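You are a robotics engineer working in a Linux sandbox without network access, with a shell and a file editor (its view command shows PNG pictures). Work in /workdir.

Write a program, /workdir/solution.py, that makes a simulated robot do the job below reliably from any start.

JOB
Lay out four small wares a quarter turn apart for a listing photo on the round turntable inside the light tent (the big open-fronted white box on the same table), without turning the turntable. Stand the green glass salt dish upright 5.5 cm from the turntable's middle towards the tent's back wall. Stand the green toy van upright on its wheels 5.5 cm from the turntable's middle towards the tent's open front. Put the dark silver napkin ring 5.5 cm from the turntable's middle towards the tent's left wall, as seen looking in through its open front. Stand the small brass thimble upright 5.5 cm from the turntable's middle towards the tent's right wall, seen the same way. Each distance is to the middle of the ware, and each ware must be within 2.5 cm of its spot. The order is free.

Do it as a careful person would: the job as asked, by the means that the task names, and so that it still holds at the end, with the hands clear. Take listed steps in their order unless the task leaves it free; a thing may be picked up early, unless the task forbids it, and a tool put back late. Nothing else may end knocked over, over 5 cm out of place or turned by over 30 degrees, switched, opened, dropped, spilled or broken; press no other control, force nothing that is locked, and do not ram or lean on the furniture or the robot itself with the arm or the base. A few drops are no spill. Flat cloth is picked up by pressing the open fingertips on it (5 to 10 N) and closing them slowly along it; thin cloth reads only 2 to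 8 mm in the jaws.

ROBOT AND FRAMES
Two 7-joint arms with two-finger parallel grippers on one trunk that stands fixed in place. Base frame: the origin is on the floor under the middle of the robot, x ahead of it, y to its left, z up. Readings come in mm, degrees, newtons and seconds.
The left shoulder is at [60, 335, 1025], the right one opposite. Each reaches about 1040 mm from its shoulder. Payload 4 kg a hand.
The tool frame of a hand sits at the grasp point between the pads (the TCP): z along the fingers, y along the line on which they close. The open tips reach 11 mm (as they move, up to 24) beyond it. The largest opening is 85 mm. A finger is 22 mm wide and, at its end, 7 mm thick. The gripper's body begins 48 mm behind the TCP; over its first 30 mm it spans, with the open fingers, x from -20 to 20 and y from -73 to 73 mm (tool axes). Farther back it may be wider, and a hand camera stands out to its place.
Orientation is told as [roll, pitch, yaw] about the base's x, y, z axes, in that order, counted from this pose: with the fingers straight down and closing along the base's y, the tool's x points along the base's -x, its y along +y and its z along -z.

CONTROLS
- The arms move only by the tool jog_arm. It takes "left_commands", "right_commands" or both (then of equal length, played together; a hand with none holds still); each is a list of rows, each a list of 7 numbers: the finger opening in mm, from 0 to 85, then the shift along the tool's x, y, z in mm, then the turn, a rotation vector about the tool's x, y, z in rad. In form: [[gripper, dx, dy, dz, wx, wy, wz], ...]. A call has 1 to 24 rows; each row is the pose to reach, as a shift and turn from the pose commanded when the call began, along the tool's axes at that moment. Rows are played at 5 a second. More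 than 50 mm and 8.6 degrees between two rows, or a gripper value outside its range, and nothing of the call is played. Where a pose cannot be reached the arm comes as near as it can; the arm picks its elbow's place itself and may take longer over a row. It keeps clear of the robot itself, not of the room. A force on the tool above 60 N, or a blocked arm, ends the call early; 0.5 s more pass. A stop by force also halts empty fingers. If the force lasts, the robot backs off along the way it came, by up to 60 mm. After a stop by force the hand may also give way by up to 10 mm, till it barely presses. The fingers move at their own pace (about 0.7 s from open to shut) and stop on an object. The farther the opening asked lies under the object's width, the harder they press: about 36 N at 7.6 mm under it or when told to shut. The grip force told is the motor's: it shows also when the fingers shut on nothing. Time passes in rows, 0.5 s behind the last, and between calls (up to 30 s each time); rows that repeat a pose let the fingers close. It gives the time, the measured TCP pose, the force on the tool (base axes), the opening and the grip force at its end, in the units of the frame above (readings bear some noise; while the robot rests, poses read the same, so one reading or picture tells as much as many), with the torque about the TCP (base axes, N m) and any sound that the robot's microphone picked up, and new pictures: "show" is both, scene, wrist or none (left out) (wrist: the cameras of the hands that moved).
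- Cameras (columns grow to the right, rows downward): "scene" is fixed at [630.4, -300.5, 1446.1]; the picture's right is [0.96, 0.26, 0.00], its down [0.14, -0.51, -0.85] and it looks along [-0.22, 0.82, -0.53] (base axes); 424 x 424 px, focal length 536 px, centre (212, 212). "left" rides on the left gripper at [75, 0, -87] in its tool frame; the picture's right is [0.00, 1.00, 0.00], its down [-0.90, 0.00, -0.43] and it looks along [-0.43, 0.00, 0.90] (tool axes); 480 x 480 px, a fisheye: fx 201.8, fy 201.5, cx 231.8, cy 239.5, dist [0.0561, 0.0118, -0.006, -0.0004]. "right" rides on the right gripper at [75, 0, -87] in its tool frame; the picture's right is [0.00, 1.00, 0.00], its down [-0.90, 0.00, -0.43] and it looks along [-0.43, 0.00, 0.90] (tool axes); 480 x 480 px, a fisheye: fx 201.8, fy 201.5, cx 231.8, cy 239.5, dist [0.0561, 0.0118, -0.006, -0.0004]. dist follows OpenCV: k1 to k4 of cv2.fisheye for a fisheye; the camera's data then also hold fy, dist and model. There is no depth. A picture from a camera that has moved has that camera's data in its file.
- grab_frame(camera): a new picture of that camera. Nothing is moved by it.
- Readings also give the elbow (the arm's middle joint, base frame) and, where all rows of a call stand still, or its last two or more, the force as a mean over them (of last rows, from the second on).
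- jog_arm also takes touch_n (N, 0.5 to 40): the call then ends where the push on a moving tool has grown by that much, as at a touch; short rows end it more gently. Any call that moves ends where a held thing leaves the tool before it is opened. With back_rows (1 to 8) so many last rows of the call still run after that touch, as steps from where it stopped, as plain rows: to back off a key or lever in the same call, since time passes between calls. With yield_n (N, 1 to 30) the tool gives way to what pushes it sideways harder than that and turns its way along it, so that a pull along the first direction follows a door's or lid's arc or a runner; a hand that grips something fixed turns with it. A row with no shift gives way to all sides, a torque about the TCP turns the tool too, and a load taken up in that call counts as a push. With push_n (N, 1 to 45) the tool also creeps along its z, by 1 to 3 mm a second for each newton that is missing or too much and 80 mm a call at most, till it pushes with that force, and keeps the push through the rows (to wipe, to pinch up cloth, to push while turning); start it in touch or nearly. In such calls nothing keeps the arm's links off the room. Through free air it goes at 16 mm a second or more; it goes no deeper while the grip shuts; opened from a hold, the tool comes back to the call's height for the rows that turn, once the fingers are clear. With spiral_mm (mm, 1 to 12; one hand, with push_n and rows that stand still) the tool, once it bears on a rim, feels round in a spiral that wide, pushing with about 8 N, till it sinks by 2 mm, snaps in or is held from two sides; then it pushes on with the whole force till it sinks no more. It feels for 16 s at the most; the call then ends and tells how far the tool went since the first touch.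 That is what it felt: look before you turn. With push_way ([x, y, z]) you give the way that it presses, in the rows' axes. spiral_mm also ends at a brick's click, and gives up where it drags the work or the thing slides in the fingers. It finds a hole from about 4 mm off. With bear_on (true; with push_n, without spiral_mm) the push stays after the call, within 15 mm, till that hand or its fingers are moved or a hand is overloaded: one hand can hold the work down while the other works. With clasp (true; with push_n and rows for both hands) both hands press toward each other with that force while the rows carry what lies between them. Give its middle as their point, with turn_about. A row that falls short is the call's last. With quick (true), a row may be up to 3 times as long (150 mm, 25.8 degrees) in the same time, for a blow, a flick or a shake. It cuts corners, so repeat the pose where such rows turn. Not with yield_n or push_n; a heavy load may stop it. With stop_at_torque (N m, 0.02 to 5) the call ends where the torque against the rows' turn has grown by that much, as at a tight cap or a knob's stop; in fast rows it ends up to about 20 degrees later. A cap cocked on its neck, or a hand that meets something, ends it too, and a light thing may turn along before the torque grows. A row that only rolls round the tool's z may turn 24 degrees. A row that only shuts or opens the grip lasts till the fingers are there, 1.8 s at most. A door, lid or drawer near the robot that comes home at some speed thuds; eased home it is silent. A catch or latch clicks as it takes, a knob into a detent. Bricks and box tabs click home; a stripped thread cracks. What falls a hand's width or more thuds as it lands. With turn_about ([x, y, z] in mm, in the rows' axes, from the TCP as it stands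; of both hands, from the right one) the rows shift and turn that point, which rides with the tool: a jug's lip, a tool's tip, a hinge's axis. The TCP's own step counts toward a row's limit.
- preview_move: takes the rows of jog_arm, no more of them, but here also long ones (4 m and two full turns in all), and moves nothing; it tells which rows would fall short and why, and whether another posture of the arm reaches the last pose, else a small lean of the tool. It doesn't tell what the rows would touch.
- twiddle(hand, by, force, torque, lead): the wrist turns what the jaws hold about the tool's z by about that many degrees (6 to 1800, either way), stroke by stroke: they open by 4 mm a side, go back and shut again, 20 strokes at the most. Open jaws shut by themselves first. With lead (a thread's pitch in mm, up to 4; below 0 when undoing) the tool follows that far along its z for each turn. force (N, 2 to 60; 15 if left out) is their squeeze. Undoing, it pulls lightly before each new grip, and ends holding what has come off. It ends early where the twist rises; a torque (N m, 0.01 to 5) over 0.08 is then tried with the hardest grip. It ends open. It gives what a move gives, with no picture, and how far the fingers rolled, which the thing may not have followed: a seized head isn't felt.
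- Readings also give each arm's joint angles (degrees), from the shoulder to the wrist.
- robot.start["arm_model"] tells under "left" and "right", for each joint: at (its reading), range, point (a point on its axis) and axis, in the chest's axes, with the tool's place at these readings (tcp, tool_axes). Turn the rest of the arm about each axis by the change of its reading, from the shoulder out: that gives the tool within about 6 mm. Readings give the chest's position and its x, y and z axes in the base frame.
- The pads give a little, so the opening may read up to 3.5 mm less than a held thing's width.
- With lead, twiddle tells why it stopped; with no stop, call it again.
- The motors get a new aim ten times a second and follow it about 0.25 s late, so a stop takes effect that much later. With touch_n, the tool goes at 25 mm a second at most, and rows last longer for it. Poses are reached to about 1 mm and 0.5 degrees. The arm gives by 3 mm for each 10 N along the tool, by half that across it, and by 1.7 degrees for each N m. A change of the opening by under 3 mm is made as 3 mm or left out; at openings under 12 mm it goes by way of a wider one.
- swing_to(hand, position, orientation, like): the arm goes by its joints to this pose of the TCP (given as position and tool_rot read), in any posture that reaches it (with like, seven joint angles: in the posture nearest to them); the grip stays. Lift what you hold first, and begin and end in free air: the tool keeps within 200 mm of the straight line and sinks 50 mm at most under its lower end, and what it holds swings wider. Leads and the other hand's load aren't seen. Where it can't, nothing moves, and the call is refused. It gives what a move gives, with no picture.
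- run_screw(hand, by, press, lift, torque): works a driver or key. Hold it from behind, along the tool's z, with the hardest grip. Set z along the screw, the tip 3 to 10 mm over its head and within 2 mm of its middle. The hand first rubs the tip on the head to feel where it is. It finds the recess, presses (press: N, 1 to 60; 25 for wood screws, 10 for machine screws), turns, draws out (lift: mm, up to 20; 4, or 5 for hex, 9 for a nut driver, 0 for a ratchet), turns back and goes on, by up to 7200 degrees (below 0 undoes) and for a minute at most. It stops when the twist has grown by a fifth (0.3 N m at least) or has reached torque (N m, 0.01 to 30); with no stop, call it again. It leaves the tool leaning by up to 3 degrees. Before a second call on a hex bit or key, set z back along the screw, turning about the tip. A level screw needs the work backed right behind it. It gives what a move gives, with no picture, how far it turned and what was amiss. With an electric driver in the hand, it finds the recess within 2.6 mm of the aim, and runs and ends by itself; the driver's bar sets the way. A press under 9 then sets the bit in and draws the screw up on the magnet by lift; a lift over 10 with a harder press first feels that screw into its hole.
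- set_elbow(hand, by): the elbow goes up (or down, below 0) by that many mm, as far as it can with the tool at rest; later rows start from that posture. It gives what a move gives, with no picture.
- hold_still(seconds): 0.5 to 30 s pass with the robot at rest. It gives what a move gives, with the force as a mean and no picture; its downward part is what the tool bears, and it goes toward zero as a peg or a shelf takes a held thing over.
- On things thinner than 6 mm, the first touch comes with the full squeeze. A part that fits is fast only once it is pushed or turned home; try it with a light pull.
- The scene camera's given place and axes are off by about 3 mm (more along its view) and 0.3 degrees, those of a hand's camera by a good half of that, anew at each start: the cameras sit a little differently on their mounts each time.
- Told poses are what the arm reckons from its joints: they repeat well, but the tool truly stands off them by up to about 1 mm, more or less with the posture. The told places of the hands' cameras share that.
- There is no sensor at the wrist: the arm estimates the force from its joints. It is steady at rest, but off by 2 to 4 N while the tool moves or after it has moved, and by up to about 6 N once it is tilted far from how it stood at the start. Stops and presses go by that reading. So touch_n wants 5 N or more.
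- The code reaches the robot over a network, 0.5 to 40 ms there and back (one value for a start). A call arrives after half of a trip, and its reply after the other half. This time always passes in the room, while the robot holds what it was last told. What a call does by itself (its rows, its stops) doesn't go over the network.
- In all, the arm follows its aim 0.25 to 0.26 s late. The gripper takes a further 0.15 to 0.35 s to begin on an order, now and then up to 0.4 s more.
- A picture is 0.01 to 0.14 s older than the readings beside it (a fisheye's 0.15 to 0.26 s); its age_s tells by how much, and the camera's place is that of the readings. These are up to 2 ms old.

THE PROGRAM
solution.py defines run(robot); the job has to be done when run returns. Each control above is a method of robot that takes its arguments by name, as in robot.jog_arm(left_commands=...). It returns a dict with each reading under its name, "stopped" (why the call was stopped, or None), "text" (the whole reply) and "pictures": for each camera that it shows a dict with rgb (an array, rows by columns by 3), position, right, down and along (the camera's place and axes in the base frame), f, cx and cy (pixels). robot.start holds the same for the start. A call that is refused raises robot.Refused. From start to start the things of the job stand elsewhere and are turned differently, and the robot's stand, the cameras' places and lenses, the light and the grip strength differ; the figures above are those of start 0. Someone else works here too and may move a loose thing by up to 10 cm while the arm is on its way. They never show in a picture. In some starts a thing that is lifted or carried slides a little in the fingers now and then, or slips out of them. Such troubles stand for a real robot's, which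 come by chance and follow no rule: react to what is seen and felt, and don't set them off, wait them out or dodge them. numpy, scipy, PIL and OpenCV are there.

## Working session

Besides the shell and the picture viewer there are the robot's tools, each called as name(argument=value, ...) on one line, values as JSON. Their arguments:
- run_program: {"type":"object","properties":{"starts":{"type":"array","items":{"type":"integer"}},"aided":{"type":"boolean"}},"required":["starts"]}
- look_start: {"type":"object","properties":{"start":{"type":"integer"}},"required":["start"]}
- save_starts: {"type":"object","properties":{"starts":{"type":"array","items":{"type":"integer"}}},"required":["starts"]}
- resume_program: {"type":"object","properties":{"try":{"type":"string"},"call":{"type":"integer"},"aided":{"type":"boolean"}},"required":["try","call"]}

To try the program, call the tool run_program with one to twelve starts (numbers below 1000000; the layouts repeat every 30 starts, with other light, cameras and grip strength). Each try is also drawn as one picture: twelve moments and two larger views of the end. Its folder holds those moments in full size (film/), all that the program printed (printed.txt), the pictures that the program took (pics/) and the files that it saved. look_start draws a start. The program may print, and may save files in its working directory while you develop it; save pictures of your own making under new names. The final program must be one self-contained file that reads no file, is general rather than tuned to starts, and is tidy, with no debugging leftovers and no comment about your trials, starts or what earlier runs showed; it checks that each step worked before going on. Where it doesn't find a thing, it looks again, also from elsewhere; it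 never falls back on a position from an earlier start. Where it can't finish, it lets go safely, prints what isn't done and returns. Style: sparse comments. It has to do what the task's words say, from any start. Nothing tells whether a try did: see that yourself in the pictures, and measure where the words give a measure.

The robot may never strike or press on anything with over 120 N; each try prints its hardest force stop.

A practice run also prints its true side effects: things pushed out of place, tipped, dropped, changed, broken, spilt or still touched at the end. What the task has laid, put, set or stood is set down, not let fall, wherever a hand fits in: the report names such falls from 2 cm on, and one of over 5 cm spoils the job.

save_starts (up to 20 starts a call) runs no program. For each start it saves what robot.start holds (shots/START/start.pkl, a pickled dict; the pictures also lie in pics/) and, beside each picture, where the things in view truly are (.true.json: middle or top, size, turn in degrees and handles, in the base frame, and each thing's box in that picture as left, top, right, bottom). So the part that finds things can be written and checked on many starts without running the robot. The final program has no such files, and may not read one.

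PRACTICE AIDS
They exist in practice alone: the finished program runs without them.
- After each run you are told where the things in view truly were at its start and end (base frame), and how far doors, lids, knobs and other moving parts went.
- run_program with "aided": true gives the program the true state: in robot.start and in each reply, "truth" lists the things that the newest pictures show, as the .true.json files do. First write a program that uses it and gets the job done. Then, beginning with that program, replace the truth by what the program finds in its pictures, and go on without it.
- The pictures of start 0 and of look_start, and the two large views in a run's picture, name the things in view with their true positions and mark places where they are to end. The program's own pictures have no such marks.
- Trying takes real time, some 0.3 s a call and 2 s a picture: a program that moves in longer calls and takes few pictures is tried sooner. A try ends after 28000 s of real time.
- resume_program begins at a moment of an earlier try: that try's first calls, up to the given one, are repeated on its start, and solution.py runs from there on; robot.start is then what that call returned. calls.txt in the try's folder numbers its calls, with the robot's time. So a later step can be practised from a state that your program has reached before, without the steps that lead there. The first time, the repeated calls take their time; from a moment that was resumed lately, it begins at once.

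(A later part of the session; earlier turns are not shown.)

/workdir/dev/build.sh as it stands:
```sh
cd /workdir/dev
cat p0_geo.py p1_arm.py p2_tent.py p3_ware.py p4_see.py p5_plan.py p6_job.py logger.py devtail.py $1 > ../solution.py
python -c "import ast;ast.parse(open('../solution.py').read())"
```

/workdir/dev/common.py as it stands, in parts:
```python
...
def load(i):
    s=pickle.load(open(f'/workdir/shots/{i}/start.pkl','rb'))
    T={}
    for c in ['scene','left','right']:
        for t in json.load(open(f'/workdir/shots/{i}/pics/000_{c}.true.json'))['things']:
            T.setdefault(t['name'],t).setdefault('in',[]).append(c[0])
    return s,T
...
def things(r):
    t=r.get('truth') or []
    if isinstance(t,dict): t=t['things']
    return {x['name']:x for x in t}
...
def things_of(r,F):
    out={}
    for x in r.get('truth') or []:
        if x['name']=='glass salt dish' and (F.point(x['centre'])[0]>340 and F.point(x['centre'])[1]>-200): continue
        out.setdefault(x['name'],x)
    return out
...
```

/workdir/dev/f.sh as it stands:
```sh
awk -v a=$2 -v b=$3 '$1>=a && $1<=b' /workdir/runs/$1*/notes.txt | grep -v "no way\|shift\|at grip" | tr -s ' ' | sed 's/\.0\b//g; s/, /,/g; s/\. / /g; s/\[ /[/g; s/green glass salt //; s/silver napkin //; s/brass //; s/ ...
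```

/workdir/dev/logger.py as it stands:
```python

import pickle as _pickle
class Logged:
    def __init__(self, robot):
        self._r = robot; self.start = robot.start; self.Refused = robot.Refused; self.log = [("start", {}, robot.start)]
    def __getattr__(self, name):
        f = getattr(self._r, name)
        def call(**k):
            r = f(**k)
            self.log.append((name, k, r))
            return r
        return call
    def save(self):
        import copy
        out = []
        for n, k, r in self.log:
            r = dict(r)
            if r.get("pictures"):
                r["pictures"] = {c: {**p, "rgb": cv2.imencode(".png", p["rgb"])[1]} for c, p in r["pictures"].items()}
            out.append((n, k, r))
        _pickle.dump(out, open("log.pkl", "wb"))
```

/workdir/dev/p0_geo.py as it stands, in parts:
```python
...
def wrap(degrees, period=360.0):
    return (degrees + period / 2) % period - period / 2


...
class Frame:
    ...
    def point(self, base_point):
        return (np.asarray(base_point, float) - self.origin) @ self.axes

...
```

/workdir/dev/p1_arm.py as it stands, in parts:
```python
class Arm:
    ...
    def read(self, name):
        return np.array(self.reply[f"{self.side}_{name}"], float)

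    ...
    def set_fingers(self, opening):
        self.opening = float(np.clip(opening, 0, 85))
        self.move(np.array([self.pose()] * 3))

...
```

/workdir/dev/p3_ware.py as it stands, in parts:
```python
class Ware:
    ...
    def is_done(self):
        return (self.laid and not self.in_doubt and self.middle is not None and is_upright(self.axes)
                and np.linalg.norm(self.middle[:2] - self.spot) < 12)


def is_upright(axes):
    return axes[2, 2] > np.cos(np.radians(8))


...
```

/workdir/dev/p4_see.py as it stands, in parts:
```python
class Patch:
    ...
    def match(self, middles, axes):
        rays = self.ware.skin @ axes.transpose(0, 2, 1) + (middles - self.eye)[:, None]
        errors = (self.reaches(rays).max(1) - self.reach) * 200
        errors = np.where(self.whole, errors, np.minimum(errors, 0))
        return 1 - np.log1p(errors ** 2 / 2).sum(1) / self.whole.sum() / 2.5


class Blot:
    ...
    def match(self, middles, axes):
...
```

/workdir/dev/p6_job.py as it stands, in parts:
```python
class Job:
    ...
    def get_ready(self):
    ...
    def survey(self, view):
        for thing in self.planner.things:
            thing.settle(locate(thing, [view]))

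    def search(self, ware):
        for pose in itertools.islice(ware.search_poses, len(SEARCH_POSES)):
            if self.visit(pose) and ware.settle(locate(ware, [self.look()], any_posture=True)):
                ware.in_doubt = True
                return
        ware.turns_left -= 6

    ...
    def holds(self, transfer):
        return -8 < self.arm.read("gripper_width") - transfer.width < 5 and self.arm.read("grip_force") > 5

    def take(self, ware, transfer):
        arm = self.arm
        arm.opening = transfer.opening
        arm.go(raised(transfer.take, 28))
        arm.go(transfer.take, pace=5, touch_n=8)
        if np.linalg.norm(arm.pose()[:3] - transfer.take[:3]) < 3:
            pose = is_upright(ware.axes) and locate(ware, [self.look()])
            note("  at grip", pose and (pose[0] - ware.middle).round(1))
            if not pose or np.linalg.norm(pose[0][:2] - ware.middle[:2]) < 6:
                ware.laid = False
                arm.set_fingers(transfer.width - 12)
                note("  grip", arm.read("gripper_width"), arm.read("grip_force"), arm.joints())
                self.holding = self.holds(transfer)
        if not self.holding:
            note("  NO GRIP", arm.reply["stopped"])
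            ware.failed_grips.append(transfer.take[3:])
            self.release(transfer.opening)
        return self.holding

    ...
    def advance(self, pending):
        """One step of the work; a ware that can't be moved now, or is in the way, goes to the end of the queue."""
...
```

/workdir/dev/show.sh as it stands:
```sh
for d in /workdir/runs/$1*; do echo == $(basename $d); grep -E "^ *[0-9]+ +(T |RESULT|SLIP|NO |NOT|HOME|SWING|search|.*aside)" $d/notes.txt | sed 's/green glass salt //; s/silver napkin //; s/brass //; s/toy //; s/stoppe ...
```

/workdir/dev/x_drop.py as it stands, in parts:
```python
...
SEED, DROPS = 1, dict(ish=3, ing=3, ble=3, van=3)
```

View /workdir/dev/m.png

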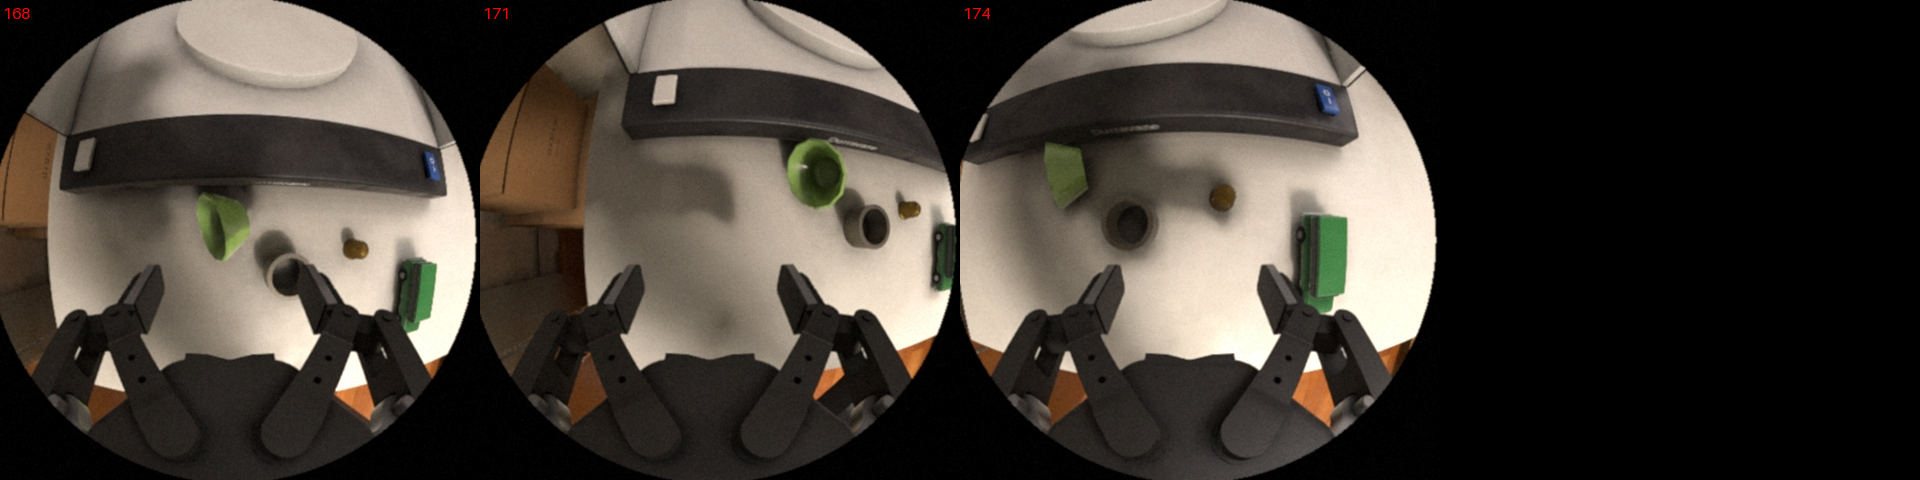

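```bash
cd /workdir/dev; cat > t_bias.py <<'E'
import sys,glob,re
for f in ['p0_geo']: exec(open(f+'.py').read())
from common import *
for d in sorted(sum([glob.glob(f'/workdir/runs/{a}*') for a in sys.argv[1:]],[])):
    n=int(d.split('start')[-1]); T=load(n%30)[1]; tt=T['photo turntable top']
    F=Frame(*tt['top'][:2],tt['yaw'])
    ls=[l for l in open(d+'/notes.txt') if re.match(r' *\d+ tent',l)]
    t=np.array(re.search(r'\[(.*)\]',ls[-1])[1].split(),float)
    G=Frame(*t); o=f"{d[-12:]} tent err {F.point([*t[:2],0])[:2].round(1)} {wrap(t[2]-tt['yaw']):.1f} |"
    for name in ['glass salt dish','silver napkin ring','brass thimble','toy van']:
        for l in open(d+'/notes.txt'):
            m=re.match(r' *\d+ (?:green )?'+name+r' \[(.*?)\]',l)
            if m:
                p=np.array(m[1].split(),float); o+=f" {(p-G.point(T[name]['centre']))[:2].round().astype(int).tolist()}"; break
    print(o)
E
python t_bias.py 010 018 014
```

```text
010_start200 tent err [-4.1  1.6] 0.1 |
010_start201 tent err [0.4 2.1] 0.2 |
010_start202 tent err [-5.4 -2.3] -0.1 |
010_start203 tent err [1.6 4.7] 0.1 |
010_start204 tent err [0.8 0.1] -0.2 |
010_start205 tent err [-1.2  2.6] -0.1 |
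010_start206 tent err [1.6 2.2] 0.0 |
010_start207 tent err [-1.   2.1] 0.1 |
/014_start43 tent err [-0.1  2.3] 0.1 | [1, 1] [0, 1] [2, 0] [0, 2]
/014_start59 tent err [1.5 1.6] 0.0 | [1, 1] [0, 1] [2, -1] [0, 0]
/014_start77 tent err [0.1 3.3] 0.4 | [3, 2] [1, 3] [2, 5] [1, 4]
/014_start84 tent err [-1.6 -0.2] 0.1 | [2, -1] [0, 0] [1, 0] [-1, 1]
/018_start33 tent err [-0.5  3.2] 0.1 | [0, 3] [-1, 2] [0, 1] [-1, 2]
/018_start36 tent err [-3.   3.3] 0.1 | [-2, 0] [-4, 1] [-2, 2] [-3, 1]
/018_start39 tent err [0.3 1.4] 0.0 | [1, 0] [0, 0] [1, 0] [4, 1]
/018_start47 tent err [-1.1  0.6] -0.1 | [-1, -1] [-1, -2] [0, -1] [-2, -2]
/018_start57 tent err [-2.3  5.9] 0.1 | [0, 6] [-1, 5] [-1, 5] [0, 5]
/018_start62 tent err [0.6 2.5] -0.1 | [2, 4] [0, 3] [1, 0] [2, 4]
```

```bash
cd /workdir/dev; cat x_res.py; sh f.sh 018_start47 366 420 130; sed -n 80,90p /workdir/runs/018_start57/calls.txt | cut -c1-120
```

```text
Job.find_tent = lambda self: np.array([643., -672, -135])
DROPS.update(ish=0, ing=0, ble=0, van=0)
_do = Job.do
def do(self):
    self.survey(self.get_ready())
    w = self.wares[0]
    w.middle = np.array([-108., -281, 813]); w.in_doubt = True
    while w.turns_left > 0 and not w.is_done():
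        self.advance([w])
Job.do = do
366 grip 34.1 26.3 [-39.4 55.5 -53.5 110.6 92.5 78.5 36.8]
369 touch [-0.7 -0.7 6.9 -0.1 0.1] [-2.4 0.2 1 ] stopped in row 18 (right hand): the force on the tool changed by as much as was a
371 study van
380 locate van 3 [(0.75,[-41,-303,846],90),(0.75,[-40,-303,846],90),(0.45,[-40,-303,846],90)]
380 T study van [-41,-300,846] 90 est ([-41,-303,846],90)
380 van [-41 -303 846.] 61.00000000000006 [-41 -303 855 160 20.] [-41 -300 855 205 20.]
384 grip 44.7 23.6 [-71.8 61 -78.1 104.7 63.8 52.5 -0.9]
384 NO GRIP None
387 SWING [-91.4 19.5 -88.1 110.6 33.9 60.6 -54.6]
388 study van
397 locate van 3 [(0.7,[-40,-304,846],90),(0.7,[-40,-304,846],90),(0.45,[-40,-304,846],90)]
397 T study van [-41,-302,846] 90 est ([-40,-304,846],90)
397 van [-40 -304 846.] 61.00000000000002 [-50 -301 854 162 -40.] [-45 -305 827 45 50.]
401 grip 37.7 25.5 [-14.9 64.6 -23.6 51.1 37.6 105.2 21.5]
401 NO CARRY
403 study van
412 locate van 3 [(0.7,[-41,-307,846],90),(0.7,[-41,-307,846],90),(0.39,[-41,-307,846],90)]
412 T study van [-42,-304,846] 90 est ([-41,-307,846],90)
412 van [-41 -307 846.] 61 [-51 -303 853 -20 45.] [-120 -307 828 270 -45.]
416 grip 37.2 25.9 [2.1 67.9 25.1 45.3 4.2 105.4 -140 ]
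80 82.6 s jog_arm
81 85.2 s jog_arm
82 86.3 s jog_arm
83 87.6 s jog_arm
84 90.1 s hold_still
85 91.1 s hold_still
86 91.2 s grab_frame
87 92.3 s jog_arm
88 93.3 s hold_still
89 93.3 s grab_frame
90 94.5 s jog_arm
```

```bash
cd /workdir/dev; python - <<'E'
s=open('p6_job.py').read()
s=s.replace('''        return -8 < self.arm.read("gripper_width") - transfer.width < 5 and self.arm.read("grip_force") > 5
''','''        arm = self.arm
        return arm.opening + 4 < arm.read("gripper_width") < transfer.width + 5 and arm.read("grip_force") > 5
''')
s=s.replace('''                arm.set_fingers(transfer.width - 12)
''','''                arm.set_fingers(transfer.width - 12)
                if not is_upright(ware.axes) and arm.read("grip_force") < 5:
                    arm.set_fingers(transfer.width - 24)
''')
open('p6_job.py','w').write(s)
E
grep -m2 tent /workdir/runs/018_start57/notes.txt
cat > x_res.py <<'E'

Job.find_tent = lambda self: np.array(TENT)
DROPS.update(ish=0, ing=0, ble=0, van=0)
_do = Job.do
def do(self):
    self.arms["right"].opening = self.arms["left"].opening = 85
    self.survey(self.get_ready())
    w = self.wares[0]
    w.middle = np.array([-25., -221, 823]); w.in_doubt = True
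    while w.turns_left > 0 and not w.is_done():
        self.advance([w])
Job.do = do
E
echo "TENT = $(grep -m1 tent /workdir/runs/018_start57/notes.txt | sed 's/.*\[ */[/; s/ *\].*/]/; s/  */, /g')" >> x_res.py; tail -1 x_res.py; sh build.sh "x_drop.py x_res.py"
```

```text
  0 tent [ 641.6 -743.9  225.3] 0.3732876712328767
  3 tent [ 648.8 -745.6  225.1] 0.9117647058823529
TENT = [641.6, -743.9, 225.3]
```

resume_program(try="018_start57", call=86, aided=true)

```text
start 57: the program ran to its end; ended at 185 s after 68 calls; force stops 0; side effects: none; picture: runs/019_start57/film.png
truly, at the start (base frame, mm): glass salt dish middle [457.0, -370.0, 814.0], turned -46.0 degrees; photo turntable top top [643.0, -743.0, 852.0], turned -135.0 degrees; silver napkin ring middle [444.0, -556.0, 812.0], turned -48.0 degrees; brass thimble middle [406.0, -624.0, 812.0], turned 48.0 degrees; toy van middle [303.0, -645.0, 817.0], turned 135.0 degrees; photo turntable middle [643.0, -743.0, 842.0], turned to -0.0 degrees (shut 0.0, open 180.0); microwave power dial middle [645.0, 88.0, 1046.0], turned to 180.0 degrees (shut 0.0, open 180.0); microwave timer dial middle [645.0, 88.0, 949.0], turned to -0.0 degrees (shut 0.0, open 300.0); turntable switch middle [403.0, -757.0, 836.0], turned to -7.0 degrees (shut -7.0, open 7.0); microwave door middle [502.0, 270.0, 993.0], turned to 0.0 degrees (shut 0.0, open 100.0); tent light switch middle [658.0, -502.0, 836.0], turned to -7.0 degrees (shut -7.0, open 7.0)
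truly, at the end (base frame, mm): glass salt dish middle [686.0, -782.0, 866.0], turned -48.0 degrees; photo turntable top top [643.0, -743.0, 852.0], turned -135.0 degrees; silver napkin ring middle [443.0, -555.0, 812.0], turned -46.0 degrees; brass thimble middle [406.0, -624.0, 812.0], turned 48.0 degrees; toy van middle [303.0, -645.0, 817.0], turned 135.0 degrees; photo turntable middle [643.0, -743.0, 842.0], turned to 0.5 degrees (shut 0.0, open 180.0); turntable switch middle [403.0, -757.0, 836.0], turned to -7.0 degrees (shut -7.0, open 7.0); microwave power dial middle [645.0, 88.0, 1046.0], turned to 180.0 degrees (shut 0.0, open 180.0); microwave timer dial middle [645.0, 88.0, 949.0], turned to -0.0 degrees (shut 0.0, open 300.0); tent light switch middle [658.0, -502.0, 836.0], turned to -7.0 degrees (shut -7.0, open 7.0); microwave door middle [502.0, 270.0, 993.0], turned to 0.0 degrees (shut 0.0, open 100.0); light tent middle [637.0, -736.0, 1015.0], turned -135.0 degrees
truly, parts that move: photo turntable turns from 0 (shut) to 180 (open) degrees: -0 at the start, -0.3 to 0.5 on the way, 0.5 at the end; microwave power dial turns from 0 (shut) to 180 (open) degrees: 180 at the start, 180 to 180 on the way, 180 at the end; microwave timer dial turns from 0 (shut) to 300 (open) degrees: -0 at the start, -0 to -0 on the way, -0 at the end; turntable switch turns from -7 (shut) to 7 (open) degrees: -7 at the start, -7 to -7 on the way, -7 at the end; microwave door turns from 0 (shut) to 100 (open) degrees: 0 at the start, 0 to 0 on the way, 0 at the end; tent light switch turns from -7 (shut) to 7 (open) degrees: -7 at the start, -7 to -7 on the way, -7 at the end; ultraviolet box power switch turns from -7 (shut) to 7 (open) degrees: -7 at the start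, -7 to -7 on the way, -7 at the end; ultraviolet box lid turns from 0 (shut) to 100 (open) degrees: -0 at the start, -0 to -0 on the way, -0 at the end
Not done: silver napkin ring, brass thimble, toy van
```

```bash
cd /workdir/dev; sh f.sh 019_start57 0 215 130
```

```text
 3 tent [648.9 -745.3 225.2] 0.8627450980392157
 3 locate dish 1 [(0.64,[-32,-223,814],0)]
 3 locate ring 1 [(0.71,[9,-275,812],0),(0.15,[234,-54,812],0),(0.1,[172,-315,812],0)]
 3 locate thimble 1 [(1,[84,-253,812],0)]
 3 locate van 1 [(0.91,[173,-310,817],0)]
 3 study dish
 12 locate dish 3 [(0.79,[-25,-221,823],68),(0.77,[-26,-221,822],65),(0.77,[-26,-221,822],65)]
 12 T study dish [-25,-226,822] 66 est ([-25,-221,823],68)
 12 dish [-25 -221 823.] 66.07856407372726 [-27 -225 835 -253 20.] [-121 -303 835 -253 20.]
 17 grip 22.4 18.4 [-50.1 36.2 -31.3 112.5 52.5 22.8 -47.4]
 19 touch [1.000e-01 4.000e-01 4.600e+00 3.602e+02 2.000e-01] [0.8 0.3 0 ] stopped in row 15 (right hand): the force on the tool c
 21 study dish
 30 locate dish 3 [(0.81,[-128,-304,823],68),(0.26,[-137,-305,814],0),(0.22,[-137,-307,823],68)]
 30 T study dish [-128,-308,822] 66 est ([-128,-304,823],68)
 30 dish [-128 -304 823.] 83.99999999999999 [-141 -307 831 -166 -30.] [-121 -302 830 70 38.]
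 34 grip 58.3 24.9 [-20.8 58.6 -48 81.4 57.8 89.1 19.7]
 35 SLIP [-138 -306 857 173 -18.] 48.5 stopped in row 5 (right hand): the held thing left the tool; the commanded pose is now the 
 40 locate dish 1 [(0.97,[-132,-310,814],0),(0.5,[-141,-309,823],68)]
 40 study dish
 49 locate dish 3 [(0.94,[-129,-307,814],0),(0.31,[-130,-317,823],68),(0.29,[-121,-315,823],68)]
 49 T study dish [-127,-311,814] 0 est ([-129,-307,814],0)
 49 dish [-129 -307 814.] 84 [-129 -309 830 90 30.] [-0 53 882 90 30.]
 52 locate dish 1 [(0.98,[-129,-307,814],0)]
 55 locate dish 1 [(0.98,[-129,-307,814],0)]
 59 locate dish 1 [(0.95,[-129,-307,814],0)]
 60 grip 59.7 28.2 [14.3 32 19.2 124.4 73.1 10.9 -115.5]
 63 touch [0.3 0.3 6.8 -0.1 0.3] [-0.9 1.1 0.8] stopped in row 12 (right hand): the force on the tool changed by as much as was as
 67 locate dish 1 [(0.95,[-1,57,866],0)]
```

```bash
cd /workdir/runs; for f in 0*/notes.txt; do awk -v f=$f '/shift/ {gsub(/[][]/," "); if (sqrt($3*$3+$4*$4)>12) print f, $0}' $f; done | head -40; cd ../dev; sh build.sh
```

```text
007_start36/notes.txt  10   shift  -98.3  -2.5   0.   0
007_start57/notes.txt   9   shift  72.9 19.9  0.   0
008_start39/notes.txt  51   shift  -23.3 -71.2   0.   0
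008_start39/notes.txt 122   shift  -1.  21.4  0.   0.0
008_start57/notes.txt   9   shift  -37.5  62.6   0.   0
009_start40/notes.txt 303   shift  -20.1  14.5   0.   0
010_start205/notes.txt  28   shift   42.7 -28.2   0.   0
```

```bash
cd /workdir/dev; cat > t_mv.py <<'E'
import sys,glob,re
for f in ['p0_geo']: exec(open(f+'.py').read())
from common import *
for d in sorted(glob.glob('/workdir/runs/0*')):
    if not os.path.exists(d+'/log.pkl') or int(os.path.basename(d)[:3])>9: continue
    L=pickle.load(open(d+'/log.pkl','rb'))
    T0=things(L[0][2])
    if 'photo turntable top' not in T0: continue
    tt=T0['photo turntable top']; F=Frame(*tt['top'][:2],tt['yaw']); side='left' if tt['top'][1]>0 else 'right'
    last={}; gripped=set()
    for i,(n,k,r) in enumerate(L):
        if side+'_position' in r: tcp=F.point(r[side+'_position']); g=r[side+'_grip_force']
        for nm,p in last.items():
            if np.linalg.norm(tcp-p[0])<45: gripped.add(nm)
        for nm,t in things_of(r,F).items():
            if nm not in ('glass salt dish','silver napkin ring','brass thimble','toy van'): continue
            p=F.point(t['centre'])
            if nm in last and nm not in gripped and np.linalg.norm(p-last[nm][0])>12:
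                print(os.path.basename(d),nm,'calls',last[nm][1],i,last[nm][0].round(),p.round(),'tcp',tcp.round(),'done',sorted(x[-4:] for x in gripped))
            last[nm]=(p,i)
E
OMP_NUM_THREADS=1 python t_mv.py
```

```text
005_start17 glass salt dish calls 5 6 [-133. -236.  814.] [-171. -235.  814.] tcp [-133. -239.  865.] done []
005_start17 glass salt dish calls 7 8 [-177. -235.  814.] [-226. -234.  814.] tcp [-178. -238.  900.] done []
005_start6 brass thimble calls 47 48 [ 197. -294.  812.] [ 249. -331.  812.] tcp [ 197. -300.  866.] done ['dish', 'ring']
005_start6 brass thimble calls 49 50 [ 252. -332.  812.] [ 276. -350.  812.] tcp [ 251. -338.  901.] done ['dish', 'ring']
006_start33 glass salt dish calls 10 11 [-135. -250.  814.] [-168. -237.  814.] tcp [-133. -251.  865.] done []
006_start33 glass salt dish calls 11 12 [-168. -237.  814.] [-187. -229.  814.] tcp [-133. -251.  865.] done []
006_start36 glass salt dish calls 10 11 [ -52. -279.  814.] [ -22. -281.  814.] tcp [ -51. -281.  865.] done []
006_start36 glass salt dish calls 11 12 [ -22. -281.  814.] [  14. -281.  814.] tcp [ -51. -281.  865.] done []
006_start39 glass salt dish calls 10 11 [ -86. -342.  814.] [ -81. -380.  814.] tcp [ -85. -343.  865.] done []
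006_start39 glass salt dish calls 11 12 [ -81. -380.  814.] [ -79. -396.  814.] tcp [ -84. -343.  865.] done []
006_start47 glass salt dish calls 9 10 [-133. -236.  814.] [-136. -288.  814.] tcp [-134. -238.  865.] done []
006_start54 glass salt dish calls 9 10 [-121. -315.  814.] [ -81. -352.  814.] tcp [-120. -317.  866.] done []
006_start62 brass thimble calls 43 44 [ 357. -226.  812.] [ 410. -201.  812.] tcp [ 357. -231.  867.] done ['dish', 'ring']
007_start36 glass salt dish calls 7 8 [ -52. -279.  814.] [-107. -281.  814.] tcp [ -53. -280.  859.] done []
007_start36 glass salt dish calls 8 9 [-107. -281.  814.] [-151. -282.  814.] tcp [ -53. -280.  860.] done []
007_start57 glass salt dish calls 6 7 [-132. -395.  814.] [ -75. -379.  814.] tcp [-133. -392.  860.] done []
007_start57 glass salt dish calls 7 8 [ -75. -379.  814.] [ -59. -374.  814.] tcp [-133. -392.  861.] done []
008_start1 glass salt dish calls 7 8 [-214. -264.  814.] [-206. -322.  814.] tcp [-214. -264.  860.] done []
008_start1 glass salt dish calls 8 9 [-206. -322.  814.] [-204. -344.  814.] tcp [-214. -264.  860.] done []
008_start39 brass thimble calls 48 49 [ 124. -245.  812.] [ 101. -315.  812.] tcp [ 124. -252.  861.] done ['dish', 'ring']
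008_start57 glass salt dish calls 6 7 [-132. -395.  814.] [-162. -346.  814.] tcp [-133. -392.  860.] done []
008_start57 glass salt dish calls 7 8 [-162. -346.  814.] [-171. -331.  814.] tcp [-133. -392.  860.] done []
009_start40 brass thimble calls 49 50 [  62. -222.  812.] [  25. -211.  812.] tcp [ 106. -266.  856.] done ['dish']
009_start40 brass thimble calls 82 83 [  25. -211.  812.] [  43. -206.  812.] tcp [   2. -231.  860.] done ['dish']
```

run_program(starts=[210,211,212,213,214,215,216,217,218,219])

```text
start 210: the program ran to its end; ended at 120 s after 85 calls; force stops 0; side effects: none; picture: runs/020_start210/film.png
truly, at the start (base frame, mm): glass salt dish middle [344.0, 499.0, 814.0], turned -136.0 degrees; photo turntable top top [636.0, 608.0, 852.0], turned -45.0 degrees; silver napkin ring middle [450.0, 405.0, 812.0], turned -145.0 degrees; brass thimble middle [361.0, 286.0, 812.0], turned 0.0 degrees; toy van middle [504.0, 320.0, 817.0], turned -135.0 degrees; photo turntable middle [636.0, 608.0, 842.0], turned to -0.0 degrees (shut 0.0, open 180.0); tent light switch middle [396.0, 622.0, 836.0], turned to -7.0 degrees (shut -7.0, open 7.0); light tent middle [630.0, 602.0, 1015.0], turned -45.0 degrees; turntable switch middle [651.0, 368.0, 836.0], turned to -7.0 degrees (shut -7.0, open 7.0)
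truly, at the end (base frame, mm): glass salt dish middle [675.0, 650.0, 866.0], turned 156.0 degrees; photo turntable top top [636.0, 608.0, 852.0], turned -45.0 degrees; silver napkin ring middle [599.0, 651.0, 864.0], turned -160.0 degrees; brass thimble middle [676.0, 574.0, 864.0], turned -44.0 degrees; toy van middle [598.0, 573.0, 869.0], turned -135.0 degrees; photo turntable middle [636.0, 608.0, 842.0], turned to 0.2 degrees (shut 0.0, open 180.0); turntable switch middle [651.0, 368.0, 836.0], turned to -7.0 degrees (shut -7.0, open 7.0); tent light switch middle [396.0, 622.0, 836.0], turned to -7.0 degrees (shut -7.0, open 7.0); light tent middle [630.0, 602.0, 1015.0], turned -45.0 degrees
truly, parts that move: photo turntable turns from 0 (shut) to 180 (open) degrees: -0 at the start, -0 to 0.2 on the way, 0.2 at the end; tent light switch turns from -7 (shut) to 7 (open) degrees: -7 at the start, -7 to -7 on the way, -7 at the end; turntable switch turns from -7 (shut) to 7 (open) degrees: -7 at the start, -7 to -7 on the way, -7 at the end; ultraviolet box lid turns from 0 (shut) to 100 (open) degrees: -0 at the start, -0 to -0 on the way, -0 at the end; ultraviolet box power switch turns from -7 (shut) to 7 (open) degrees: -7 at the start, -7 to -7 on the way, -7 at the end
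All four wares are on their spots.

start 211: the program ran to its end; ended at 123 s after 85 calls; force stops 0; side effects: none; picture: runs/020_start211/film.png
truly, at the start (base frame, mm): glass salt dish middle [334.0, 608.0, 814.0], turned 128.0 degrees; photo turntable top top [672.0, 643.0, 852.0], turned -45.0 degrees; silver napkin ring middle [516.0, 479.0, 812.0], turned 134.0 degrees; brass thimble middle [552.0, 375.0, 812.0], turned 56.0 degrees; toy van middle [592.0, 292.0, 817.0], turned -135.0 degrees; photo turntable middle [672.0, 643.0, 842.0], turned to -0.0 degrees (shut 0.0, open 180.0); tent light switch middle [432.0, 658.0, 836.0], turned to -7.0 degrees (shut -7.0, open 7.0); light tent middle [665.0, 637.0, 1015.0], turned -45.0 degrees; turntable switch middle [686.0, 403.0, 836.0], turned to -7.0 degrees (shut -7.0, open 7.0)
truly, at the end (base frame, mm): glass salt dish middle [713.0, 686.0, 866.0], turned 68.0 degrees; photo turntable top top [672.0, 643.0, 852.0], turned -45.0 degrees; silver napkin ring middle [634.0, 685.0, 864.0], turned 134.0 degrees; brass thimble middle [712.0, 607.0, 864.0], turned 57.0 degrees; toy van middle [634.0, 607.0, 869.0], turned -135.0 degrees; photo turntable middle [672.0, 643.0, 842.0], turned to 0.0 degrees (shut 0.0, open 180.0); turntable switch middle [686.0, 403.0, 836.0], turned to -7.0 degrees (shut -7.0, open 7.0); tent light switch middle [432.0, 658.0, 836.0], turned to -7.0 degrees (shut -7.0, open 7.0); light tent middle [665.0, 637.0, 1015.0], turned -45.0 degrees
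truly, parts that move: photo turntable turns from 0 (shut) to 180 (open) degrees: -0 at the start, -0 to -0 on the way, 0 at the end; tent light switch turns from -7 (shut) to 7 (open) degrees: -7 at the start, -7 to -7 on the way, -7 at the end; turntable switch turns from -7 (shut) to 7 (open) degrees: -7 at the start, -7 to -7 on the way, -7 at the end; ultraviolet box lid turns from 0 (shut) to 100 (open) degrees: -0 at the start, -0 to -0 on the way, -0 at the end; ultraviolet box power switch turns from -7 (shut) to 7 (open) degrees: -7 at the start, -7 to -7 on the way, -7 at the end
All four wares are on their spots.

start 212: the program ran to its end; ended at 128 s after 86 calls; force stops 0; side effects: none; picture: runs/020_start212/film.png
truly, at the start (base frame, mm): glass salt dish middle [343.0, 497.0, 814.0], turned -134.0 degrees; photo turntable top top [672.0, 643.0, 852.0], turned -45.0 degrees; silver napkin ring middle [382.0, 393.0, 812.0], turned 45.0 degrees; brass thimble middle [765.0, 231.0, 812.0], turned -154.0 degrees; toy van middle [536.0, 375.0, 817.0], turned -135.0 degrees; photo turntable middle [672.0, 643.0, 842.0], turned to -0.0 degrees (shut 0.0, open 180.0); tent light switch middle [432.0, 658.0, 836.0], turned to -7.0 degrees (shut -7.0, open 7.0); light tent middle [665.0, 637.0, 1015.0], turned -45.0 degrees; turntable switch middle [686.0, 403.0, 836.0], turned to -7.0 degrees (shut -7.0, open 7.0)
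truly, at the end (base frame, mm): glass salt dish middle [714.0, 684.0, 866.0], turned 152.0 degrees; photo turntable top top [672.0, 643.0, 852.0], turned -45.0 degrees; silver napkin ring middle [636.0, 684.0, 864.0], turned 0.0 degrees; brass thimble middle [713.0, 606.0, 864.0], turned -154.0 degrees; toy van middle [635.0, 605.0, 869.0], turned -135.0 degrees; photo turntable middle [672.0, 643.0, 842.0], turned to 0.0 degrees (shut 0.0, open 180.0); turntable switch middle [686.0, 403.0, 836.0], turned to -7.0 degrees (shut -7.0, open 7.0); tent light switch middle [432.0, 658.0, 836.0], turned to -7.0 degrees (shut -7.0, open 7.0); light tent middle [665.0, 637.0, 1015.0], turned -45.0 degrees
truly, parts that move: photo turntable turns from 0 (shut) to 180 (open) degrees: -0 at the start, -0 to -0 on the way, 0 at the end; tent light switch turns from -7 (shut) to 7 (open) degrees: -7 at the start, -7 to -7 on the way, -7 at the end; turntable switch turns from -7 (shut) to 7 (open) degrees: -7 at the start, -7 to -7 on the way, -7 at the end; ultraviolet box lid turns from 0 (shut) to 100 (open) degrees: -0 at the start, -0 to -0 on the way, -0 at the end; ultraviolet box power switch turns from -7 (shut) to 7 (open) degrees: -7 at the start, -7 to -7 on the way, -7 at the end
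All four wares are on their spots.

start 213: the program ran to its end; ended at 125 s after 86 calls; force stops 0; side effects: none; picture: runs/020_start213/film.png
truly, at the start (base frame, mm): glass salt dish middle [364.0, 527.0, 814.0], turned -44.0 degrees; photo turntable top top [636.0, 608.0, 852.0], turned -45.0 degrees; silver napkin ring middle [350.0, 334.0, 812.0], turned 135.0 degrees; brass thimble middle [489.0, 172.0, 812.0], turned 73.0 degrees; toy van middle [507.0, 320.0, 817.0], turned -135.0 degrees; photo turntable middle [636.0, 608.0, 842.0], turned to -0.0 degrees (shut 0.0, open 180.0); tent light switch middle [396.0, 622.0, 836.0], turned to -7.0 degrees (shut -7.0, open 7.0); light tent middle [630.0, 602.0, 1015.0], turned -45.0 degrees; turntable switch middle [651.0, 368.0, 836.0], turned to -7.0 degrees (shut -7.0, open 7.0)
truly, at the end (base frame, mm): glass salt dish middle [677.0, 646.0, 866.0], turned -105.0 degrees; photo turntable top top [636.0, 608.0, 852.0], turned -45.0 degrees; silver napkin ring middle [598.0, 646.0, 864.0], turned 75.0 degrees; brass thimble middle [677.0, 568.0, 864.0], turned 74.0 degrees; toy van middle [598.0, 569.0, 869.0], turned -135.0 degrees; photo turntable middle [636.0, 608.0, 842.0], turned to -0.1 degrees (shut 0.0, open 180.0); turntable switch middle [651.0, 368.0, 836.0], turned to -7.0 degrees (shut -7.0, open 7.0); tent light switch middle [396.0, 622.0, 836.0], turned to -7.0 degrees (shut -7.0, open 7.0); light tent middle [630.0, 602.0, 1015.0], turned -45.0 degrees
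truly, parts that move: photo turntable turns from 0 (shut) to 180 (open) degrees: -0 at the start, -0.1 to -0 on the way, -0.1 at the end; tent light switch turns from -7 (shut) to 7 (open) degrees: -7 at the start, -7 to -7 on the way, -7 at the end; turntable switch turns from -7 (shut) to 7 (open) degrees: -7 at the start, -7 to -7 on the way, -7 at the end; ultraviolet box lid turns from 0 (shut) to 100 (open) degrees: -0 at the start, -0 to -0 on the way, -0 at the end; ultraviolet box power switch turns from -7 (shut) to 7 (open) degrees: -7 at the start, -7 to -7 on the way, -7 at the end
All four wares are on their spots.

start 214: the program ran to its end; ended at 148 s after 110 calls; force stops 0; side effects: none; picture: runs/020_start214/film.png
truly, at the start (base frame, mm): glass salt dish middle [289.0, 416.0, 814.0], turned -45.0 degrees; photo turntable top top [636.0, 608.0, 852.0], turned -45.0 degrees; silver napkin ring middle [362.0, 328.0, 812.0], turned 131.0 degrees; brass thimble middle [474.0, 334.0, 812.0], turned -179.0 degrees; toy van middle [535.0, 247.0, 817.0], turned -135.0 degrees; photo turntable middle [636.0, 608.0, 842.0], turned to -0.0 degrees (shut 0.0, open 180.0); tent light switch middle [396.0, 622.0, 836.0], turned to -7.0 degrees (shut -7.0, open 7.0); light tent middle [630.0, 602.0, 1015.0], turned -45.0 degrees; turntable switch middle [651.0, 368.0, 836.0], turned to -7.0 degrees (shut -7.0, open 7.0)
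truly, at the end (base frame, mm): glass salt dish middle [676.0, 647.0, 866.0], turned -134.0 degrees; photo turntable top top [636.0, 608.0, 852.0], turned -45.0 degrees; silver napkin ring middle [599.0, 648.0, 864.0], turned 71.0 degrees; brass thimble middle [678.0, 570.0, 864.0], turned 126.0 degrees; toy van middle [599.0, 570.0, 869.0], turned -135.0 degrees; photo turntable middle [636.0, 608.0, 842.0], turned to -0.0 degrees (shut 0.0, open 180.0); turntable switch middle [651.0, 368.0, 836.0], turned to -7.0 degrees (shut -7.0, open 7.0); tent light switch middle [396.0, 622.0, 836.0], turned to -7.0 degrees (shut -7.0, open 7.0); light tent middle [630.0, 602.0, 1015.0], turned -45.0 degrees
truly, parts that move: photo turntable turns from 0 (shut) to 180 (open) degrees: -0 at the start, -0 to -0 on the way, -0 at the end; tent light switch turns from -7 (shut) to 7 (open) degrees: -7 at the start, -7 to -7 on the way, -7 at the end; turntable switch turns from -7 (shut) to 7 (open) degrees: -7 at the start, -7 to -7 on the way, -7 at the end; ultraviolet box lid turns from 0 (shut) to 100 (open) degrees: -0 at the start, -0 to -0 on the way, -0 at the end; ultraviolet box power switch turns from -7 (shut) to 7 (open) degrees: -7 at the start, -7 to -7 on the way, -7 at the end
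All four wares are on their spots.

start 215: the program ran to its end; ended at 159 s after 113 calls; force stops 0; side effects: none; picture: runs/020_start215/film.png
truly, at the start (base frame, mm): glass salt dish middle [346.0, 585.0, 814.0], turned -50.0 degrees; photo turntable top top [672.0, 643.0, 852.0], turned -45.0 degrees; silver napkin ring middle [371.0, 418.0, 812.0], turned -44.0 degrees; brass thimble middle [584.0, 380.0, 812.0], turned 23.0 degrees; toy van middle [524.0, 293.0, 817.0], turned -135.0 degrees; photo turntable middle [672.0, 643.0, 842.0], turned to -0.0 degrees (shut 0.0, open 180.0); tent light switch middle [432.0, 658.0, 836.0], turned to -7.0 degrees (shut -7.0, open 7.0); light tent middle [665.0, 637.0, 1015.0], turned -45.0 degrees; turntable switch middle [686.0, 403.0, 836.0], turned to -7.0 degrees (shut -7.0, open 7.0)
truly, at the end (base frame, mm): glass salt dish middle [715.0, 683.0, 866.0], turned -113.0 degrees; photo turntable top top [672.0, 643.0, 852.0], turned -45.0 degrees; silver napkin ring middle [637.0, 683.0, 864.0], turned -103.0 degrees; brass thimble middle [714.0, 604.0, 864.0], turned 24.0 degrees; toy van middle [636.0, 603.0, 869.0], turned -135.0 degrees; photo turntable middle [672.0, 643.0, 842.0], turned to -0.0 degrees (shut 0.0, open 180.0); turntable switch middle [686.0, 403.0, 836.0], turned to -7.0 degrees (shut -7.0, open 7.0); tent light switch middle [432.0, 658.0, 836.0], turned to -7.0 degrees (shut -7.0, open 7.0); light tent middle [665.0, 637.0, 1015.0], turned -45.0 degrees
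truly, parts that move: photo turntable turns from 0 (shut) to 180 (open) degrees: -0 at the start, -0.3 to 0.1 on the way, -0 at the end; tent light switch turns from -7 (shut) to 7 (open) degrees: -7 at the start, -7 to -7 on the way, -7 at the end; turntable switch turns from -7 (shut) to 7 (open) degrees: -7 at the start, -7 to -7 on the way, -7 at the end; ultraviolet box lid turns from 0 (shut) to 100 (open) degrees: -0 at the start, -0 to -0 on the way, -0 at the end; ultraviolet box power switch turns from -7 (shut) to 7 (open) degrees: -7 at the start, -7 to -7 on the way, -7 at the end
All four wares are on their spots.

start 216: the program ran to its end; ended at 172 s after 135 calls; force stops 0; side effects: none; picture: runs/020_start216/film.png
truly, at the start (base frame, mm): glass salt dish middle [438.0, 482.0, 814.0], turned -53.0 degrees; photo turntable top top [672.0, 643.0, 852.0], turned -45.0 degrees; silver napkin ring middle [383.0, 437.0, 812.0], turned 135.0 degrees; brass thimble middle [603.0, 296.0, 812.0], turned 89.0 degrees; toy van middle [519.0, 361.0, 817.0], turned -135.0 degrees; photo turntable middle [672.0, 643.0, 842.0], turned to -0.0 degrees (shut 0.0, open 180.0); tent light switch middle [432.0, 658.0, 836.0], turned to -7.0 degrees (shut -7.0, open 7.0); light tent middle [665.0, 637.0, 1015.0], turned -45.0 degrees; turntable switch middle [686.0, 403.0, 836.0], turned to -7.0 degrees (shut -7.0, open 7.0)
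truly, at the end (base frame, mm): glass salt dish middle [709.0, 685.0, 866.0], turned -81.0 degrees; photo turntable top top [672.0, 643.0, 852.0], turned -44.0 degrees; silver napkin ring middle [631.0, 684.0, 864.0], turned 77.0 degrees; brass thimble middle [711.0, 608.0, 864.0], turned 70.0 degrees; toy van middle [632.0, 607.0, 869.0], turned -135.0 degrees; photo turntable middle [672.0, 643.0, 842.0], turned to 0.6 degrees (shut 0.0, open 180.0); turntable switch middle [686.0, 403.0, 836.0], turned to -7.0 degrees (shut -7.0, open 7.0); tent light switch middle [432.0, 658.0, 836.0], turned to -7.0 degrees (shut -7.0, open 7.0); light tent middle [665.0, 637.0, 1015.0], turned -45.0 degrees
truly, parts that move: photo turntable turns from 0 (shut) to 180 (open) degrees: -0 at the start, -0.1 to 0.6 on the way, 0.6 at the end; tent light switch turns from -7 (shut) to 7 (open) degrees: -7 at the start, -7 to -7 on the way, -7 at the end; turntable switch turns from -7 (shut) to 7 (open) degrees: -7 at the start, -7 to -7 on the way, -7 at the end; ultraviolet box power switch turns from -7 (shut) to 7 (open) degrees: -7 at the start, -7 to -7 on the way, -7 at the end; ultraviolet box lid turns from 0 (shut) to 100 (open) degrees: -0 at the start, -0 to -0 on the way, -0 at the end
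All four wares are on their spots.

start 217: the program ran to its end; ended at 227 s after 157 calls; force stops 0; side effects: none; picture: runs/020_start217/film.png
truly, at the start (base frame, mm): glass salt dish middle [252.0, 493.0, 814.0], turned 44.0 degrees; photo turntable top top [672.0, 643.0, 852.0], turned -45.0 degrees; silver napkin ring middle [467.0, 383.0, 812.0], turned 130.0 degrees; brass thimble middle [493.0, 258.0, 812.0], turned -44.0 degrees; toy van middle [571.0, 227.0, 817.0], turned -135.0 degrees; photo turntable middle [672.0, 643.0, 842.0], turned to -0.0 degrees (shut 0.0, open 180.0); tent light switch middle [432.0, 658.0, 836.0], turned to -7.0 degrees (shut -7.0, open 7.0); turntable switch middle [686.0, 403.0, 836.0], turned to -7.0 degrees (shut -7.0, open 7.0)
truly, at the end (base frame, mm): glass salt dish middle [716.0, 686.0, 866.0], turned -31.0 degrees; photo turntable top top [672.0, 643.0, 852.0], turned -45.0 degrees; silver napkin ring middle [636.0, 684.0, 864.0], turned 129.0 degrees; brass thimble middle [714.0, 607.0, 864.0], turned -44.0 degrees; toy van middle [634.0, 607.0, 869.0], turned -135.0 degrees; photo turntable middle [672.0, 643.0, 842.0], turned to 0.1 degrees (shut 0.0, open 180.0); turntable switch middle [686.0, 403.0, 836.0], turned to -7.0 degrees (shut -7.0, open 7.0); tent light switch middle [432.0, 658.0, 836.0], turned to -7.0 degrees (shut -7.0, open 7.0); light tent middle [665.0, 637.0, 1015.0], turned -45.0 degrees
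truly, parts that move: photo turntable turns from 0 (shut) to 180 (open) degrees: -0 at the start, -0 to 0.1 on the way, 0.1 at the end; tent light switch turns from -7 (shut) to 7 (open) degrees: -7 at the start, -7 to -7 on the way, -7 at the end; turntable switch turns from -7 (shut) to 7 (open) degrees: -7 at the start, -7 to -7 on the way, -7 at the end; microwave timer dial turns from 0 (shut) to 300 (open) degrees: -0 at the start, -0 to -0 on the way, -0 at the end; microwave power dial turns from 0 (shut) to 180 (open) degrees: 180 at the start, 180 to 180 on the way, 180 at the end; ultraviolet box lid turns from 0 (shut) to 100 (open) degrees: -0 at the start, -0 to -0 on the way, -0 at the end; ultraviolet box power switch turns from -7 (shut) to 7 (open) degrees: -7 at the start, -7 to -7 on the way, -7 at the end
All four wares are on their spots.

start 218: the program ran to its end; ended at 234 s after 167 calls; force stops 0; side effects: none; picture: runs/020_start218/film.png
truly, at the start (base frame, mm): glass salt dish middle [428.0, 499.0, 814.0], turned 135.0 degrees; photo turntable top top [672.0, 643.0, 852.0], turned -45.0 degrees; silver napkin ring middle [380.0, 356.0, 812.0], turned -51.0 degrees; brass thimble middle [764.0, 260.0, 812.0], turned 60.0 degrees; toy van middle [581.0, 211.0, 817.0], turned -135.0 degrees; photo turntable middle [672.0, 643.0, 842.0], turned to -0.0 degrees (shut 0.0, open 180.0); tent light switch middle [432.0, 658.0, 836.0], turned to -7.0 degrees (shut -7.0, open 7.0)
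truly, at the end (base frame, mm): glass salt dish middle [710.0, 686.0, 866.0], turned 112.0 degrees; photo turntable top top [672.0, 643.0, 852.0], turned -46.0 degrees; silver napkin ring middle [633.0, 687.0, 864.0], turned -99.0 degrees; brass thimble middle [709.0, 609.0, 864.0], turned -3.0 degrees; toy van middle [631.0, 610.0, 869.0], turned -135.0 degrees; photo turntable middle [672.0, 643.0, 842.0], turned to -0.9 degrees (shut 0.0, open 180.0); turntable switch middle [686.0, 403.0, 836.0], turned to -7.0 degrees (shut -7.0, open 7.0); tent light switch middle [432.0, 658.0, 836.0], turned to -7.0 degrees (shut -7.0, open 7.0); light tent middle [665.0, 637.0, 1015.0], turned -45.0 degrees
truly, parts that move: photo turntable turns from 0 (shut) to 180 (open) degrees: -0 at the start, -0.9 to -0 on the way, -0.9 at the end; tent light switch turns from -7 (shut) to 7 (open) degrees: -7 at the start, -7 to -7 on the way, -7 at the end; turntable switch turns from -7 (shut) to 7 (open) degrees: -7 at the start, -7 to -7 on the way, -7 at the end; ultraviolet box power switch turns from -7 (shut) to 7 (open) degrees: -7 at the start, -7 to -7 on the way, -7 at the end; ultraviolet box lid turns from 0 (shut) to 100 (open) degrees: -0 at the start, -0 to -0 on the way, -0 at the end
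All four wares are on their spots.

start 219: the program ran to its end; ended at 128 s after 86 calls; force stops 0; side effects: none; picture: runs/020_start219/film.png
truly, at the start (base frame, mm): glass salt dish middle [369.0, 462.0, 814.0], turned 50.0 degrees; photo turntable top top [672.0, 643.0, 852.0], turned -45.0 degrees; silver napkin ring middle [453.0, 364.0, 812.0], turned -132.0 degrees; brass thimble middle [587.0, 382.0, 812.0], turned 4.0 degrees; toy van middle [569.0, 187.0, 817.0], turned -135.0 degrees; photo turntable middle [672.0, 643.0, 842.0], turned to -0.0 degrees (shut 0.0, open 180.0); tent light switch middle [432.0, 658.0, 836.0], turned to -7.0 degrees (shut -7.0, open 7.0); light tent middle [665.0, 637.0, 1015.0], turned -45.0 degrees; turntable switch middle [686.0, 403.0, 836.0], turned to -7.0 degrees (shut -7.0, open 7.0)
truly, at the end (base frame, mm): glass salt dish middle [710.0, 682.0, 866.0], turned -10.0 degrees; photo turntable top top [672.0, 643.0, 852.0], turned -45.0 degrees; silver napkin ring middle [632.0, 681.0, 864.0], turned -146.0 degrees; brass thimble middle [710.0, 603.0, 864.0], turned 4.0 degrees; toy van middle [632.0, 603.0, 869.0], turned -135.0 degrees; photo turntable middle [672.0, 643.0, 842.0], turned to 0.3 degrees (shut 0.0, open 180.0); turntable switch middle [686.0, 403.0, 836.0], turned to -7.0 degrees (shut -7.0, open 7.0); tent light switch middle [432.0, 658.0, 836.0], turned to -7.0 degrees (shut -7.0, open 7.0); light tent middle [665.0, 637.0, 1015.0], turned -45.0 degrees
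truly, parts that move: photo turntable turns from 0 (shut) to 180 (open) degrees: -0 at the start, -0.1 to 0.3 on the way, 0.3 at the end; tent light switch turns from -7 (shut) to 7 (open) degrees: -7 at the start, -7 to -7 on the way, -7 at the end; turntable switch turns from -7 (shut) to 7 (open) degrees: -7 at the start, -7 to -7 on the way, -7 at the end; ultraviolet box lid turns from 0 (shut) to 100 (open) degrees: -0 at the start, -0 to -0 on the way, -0 at the end; ultraviolet box power switch turns from -7 (shut) to 7 (open) degrees: -7 at the start, -7 to -7 on the way, -7 at the end
All four wares are on their spots.
```

```bash
cd /workdir/runs; ls 020_start217; cat 020_start217/printed.txt | head -5 | cut -c1-200; cd ../dev; sh show.sh 020
```

```text
calls.txt
film
film.png
log.pkl
notes.txt
pics
printed.txt
solution.py
All four wares are on their spots.
== 020_start210
== 020_start211
== 020_start212
== 020_start213
== 020_start214
== 020_start215
 51 SLIP [55 -72 901 90 20.] 8.4 
== 020_start216
 50 SLIP [152 -281 876 90 20.] 8.4 
 76 SLIP [55 -216 882 90 20.] 8.7 
== 020_start217
 16 SLIP [-149 -372 854 174 30.] 48 
 38 SWING [85.7 11.9 88.7 111.7 -1.9 56.9 -42.2]
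114 SLIP [193 -351 862 90 15.] 25.1 
== 020_start218
 56 NO GRIP 
 75 NO GRIP 
 94 NO GRIP 
== 020_start219
```

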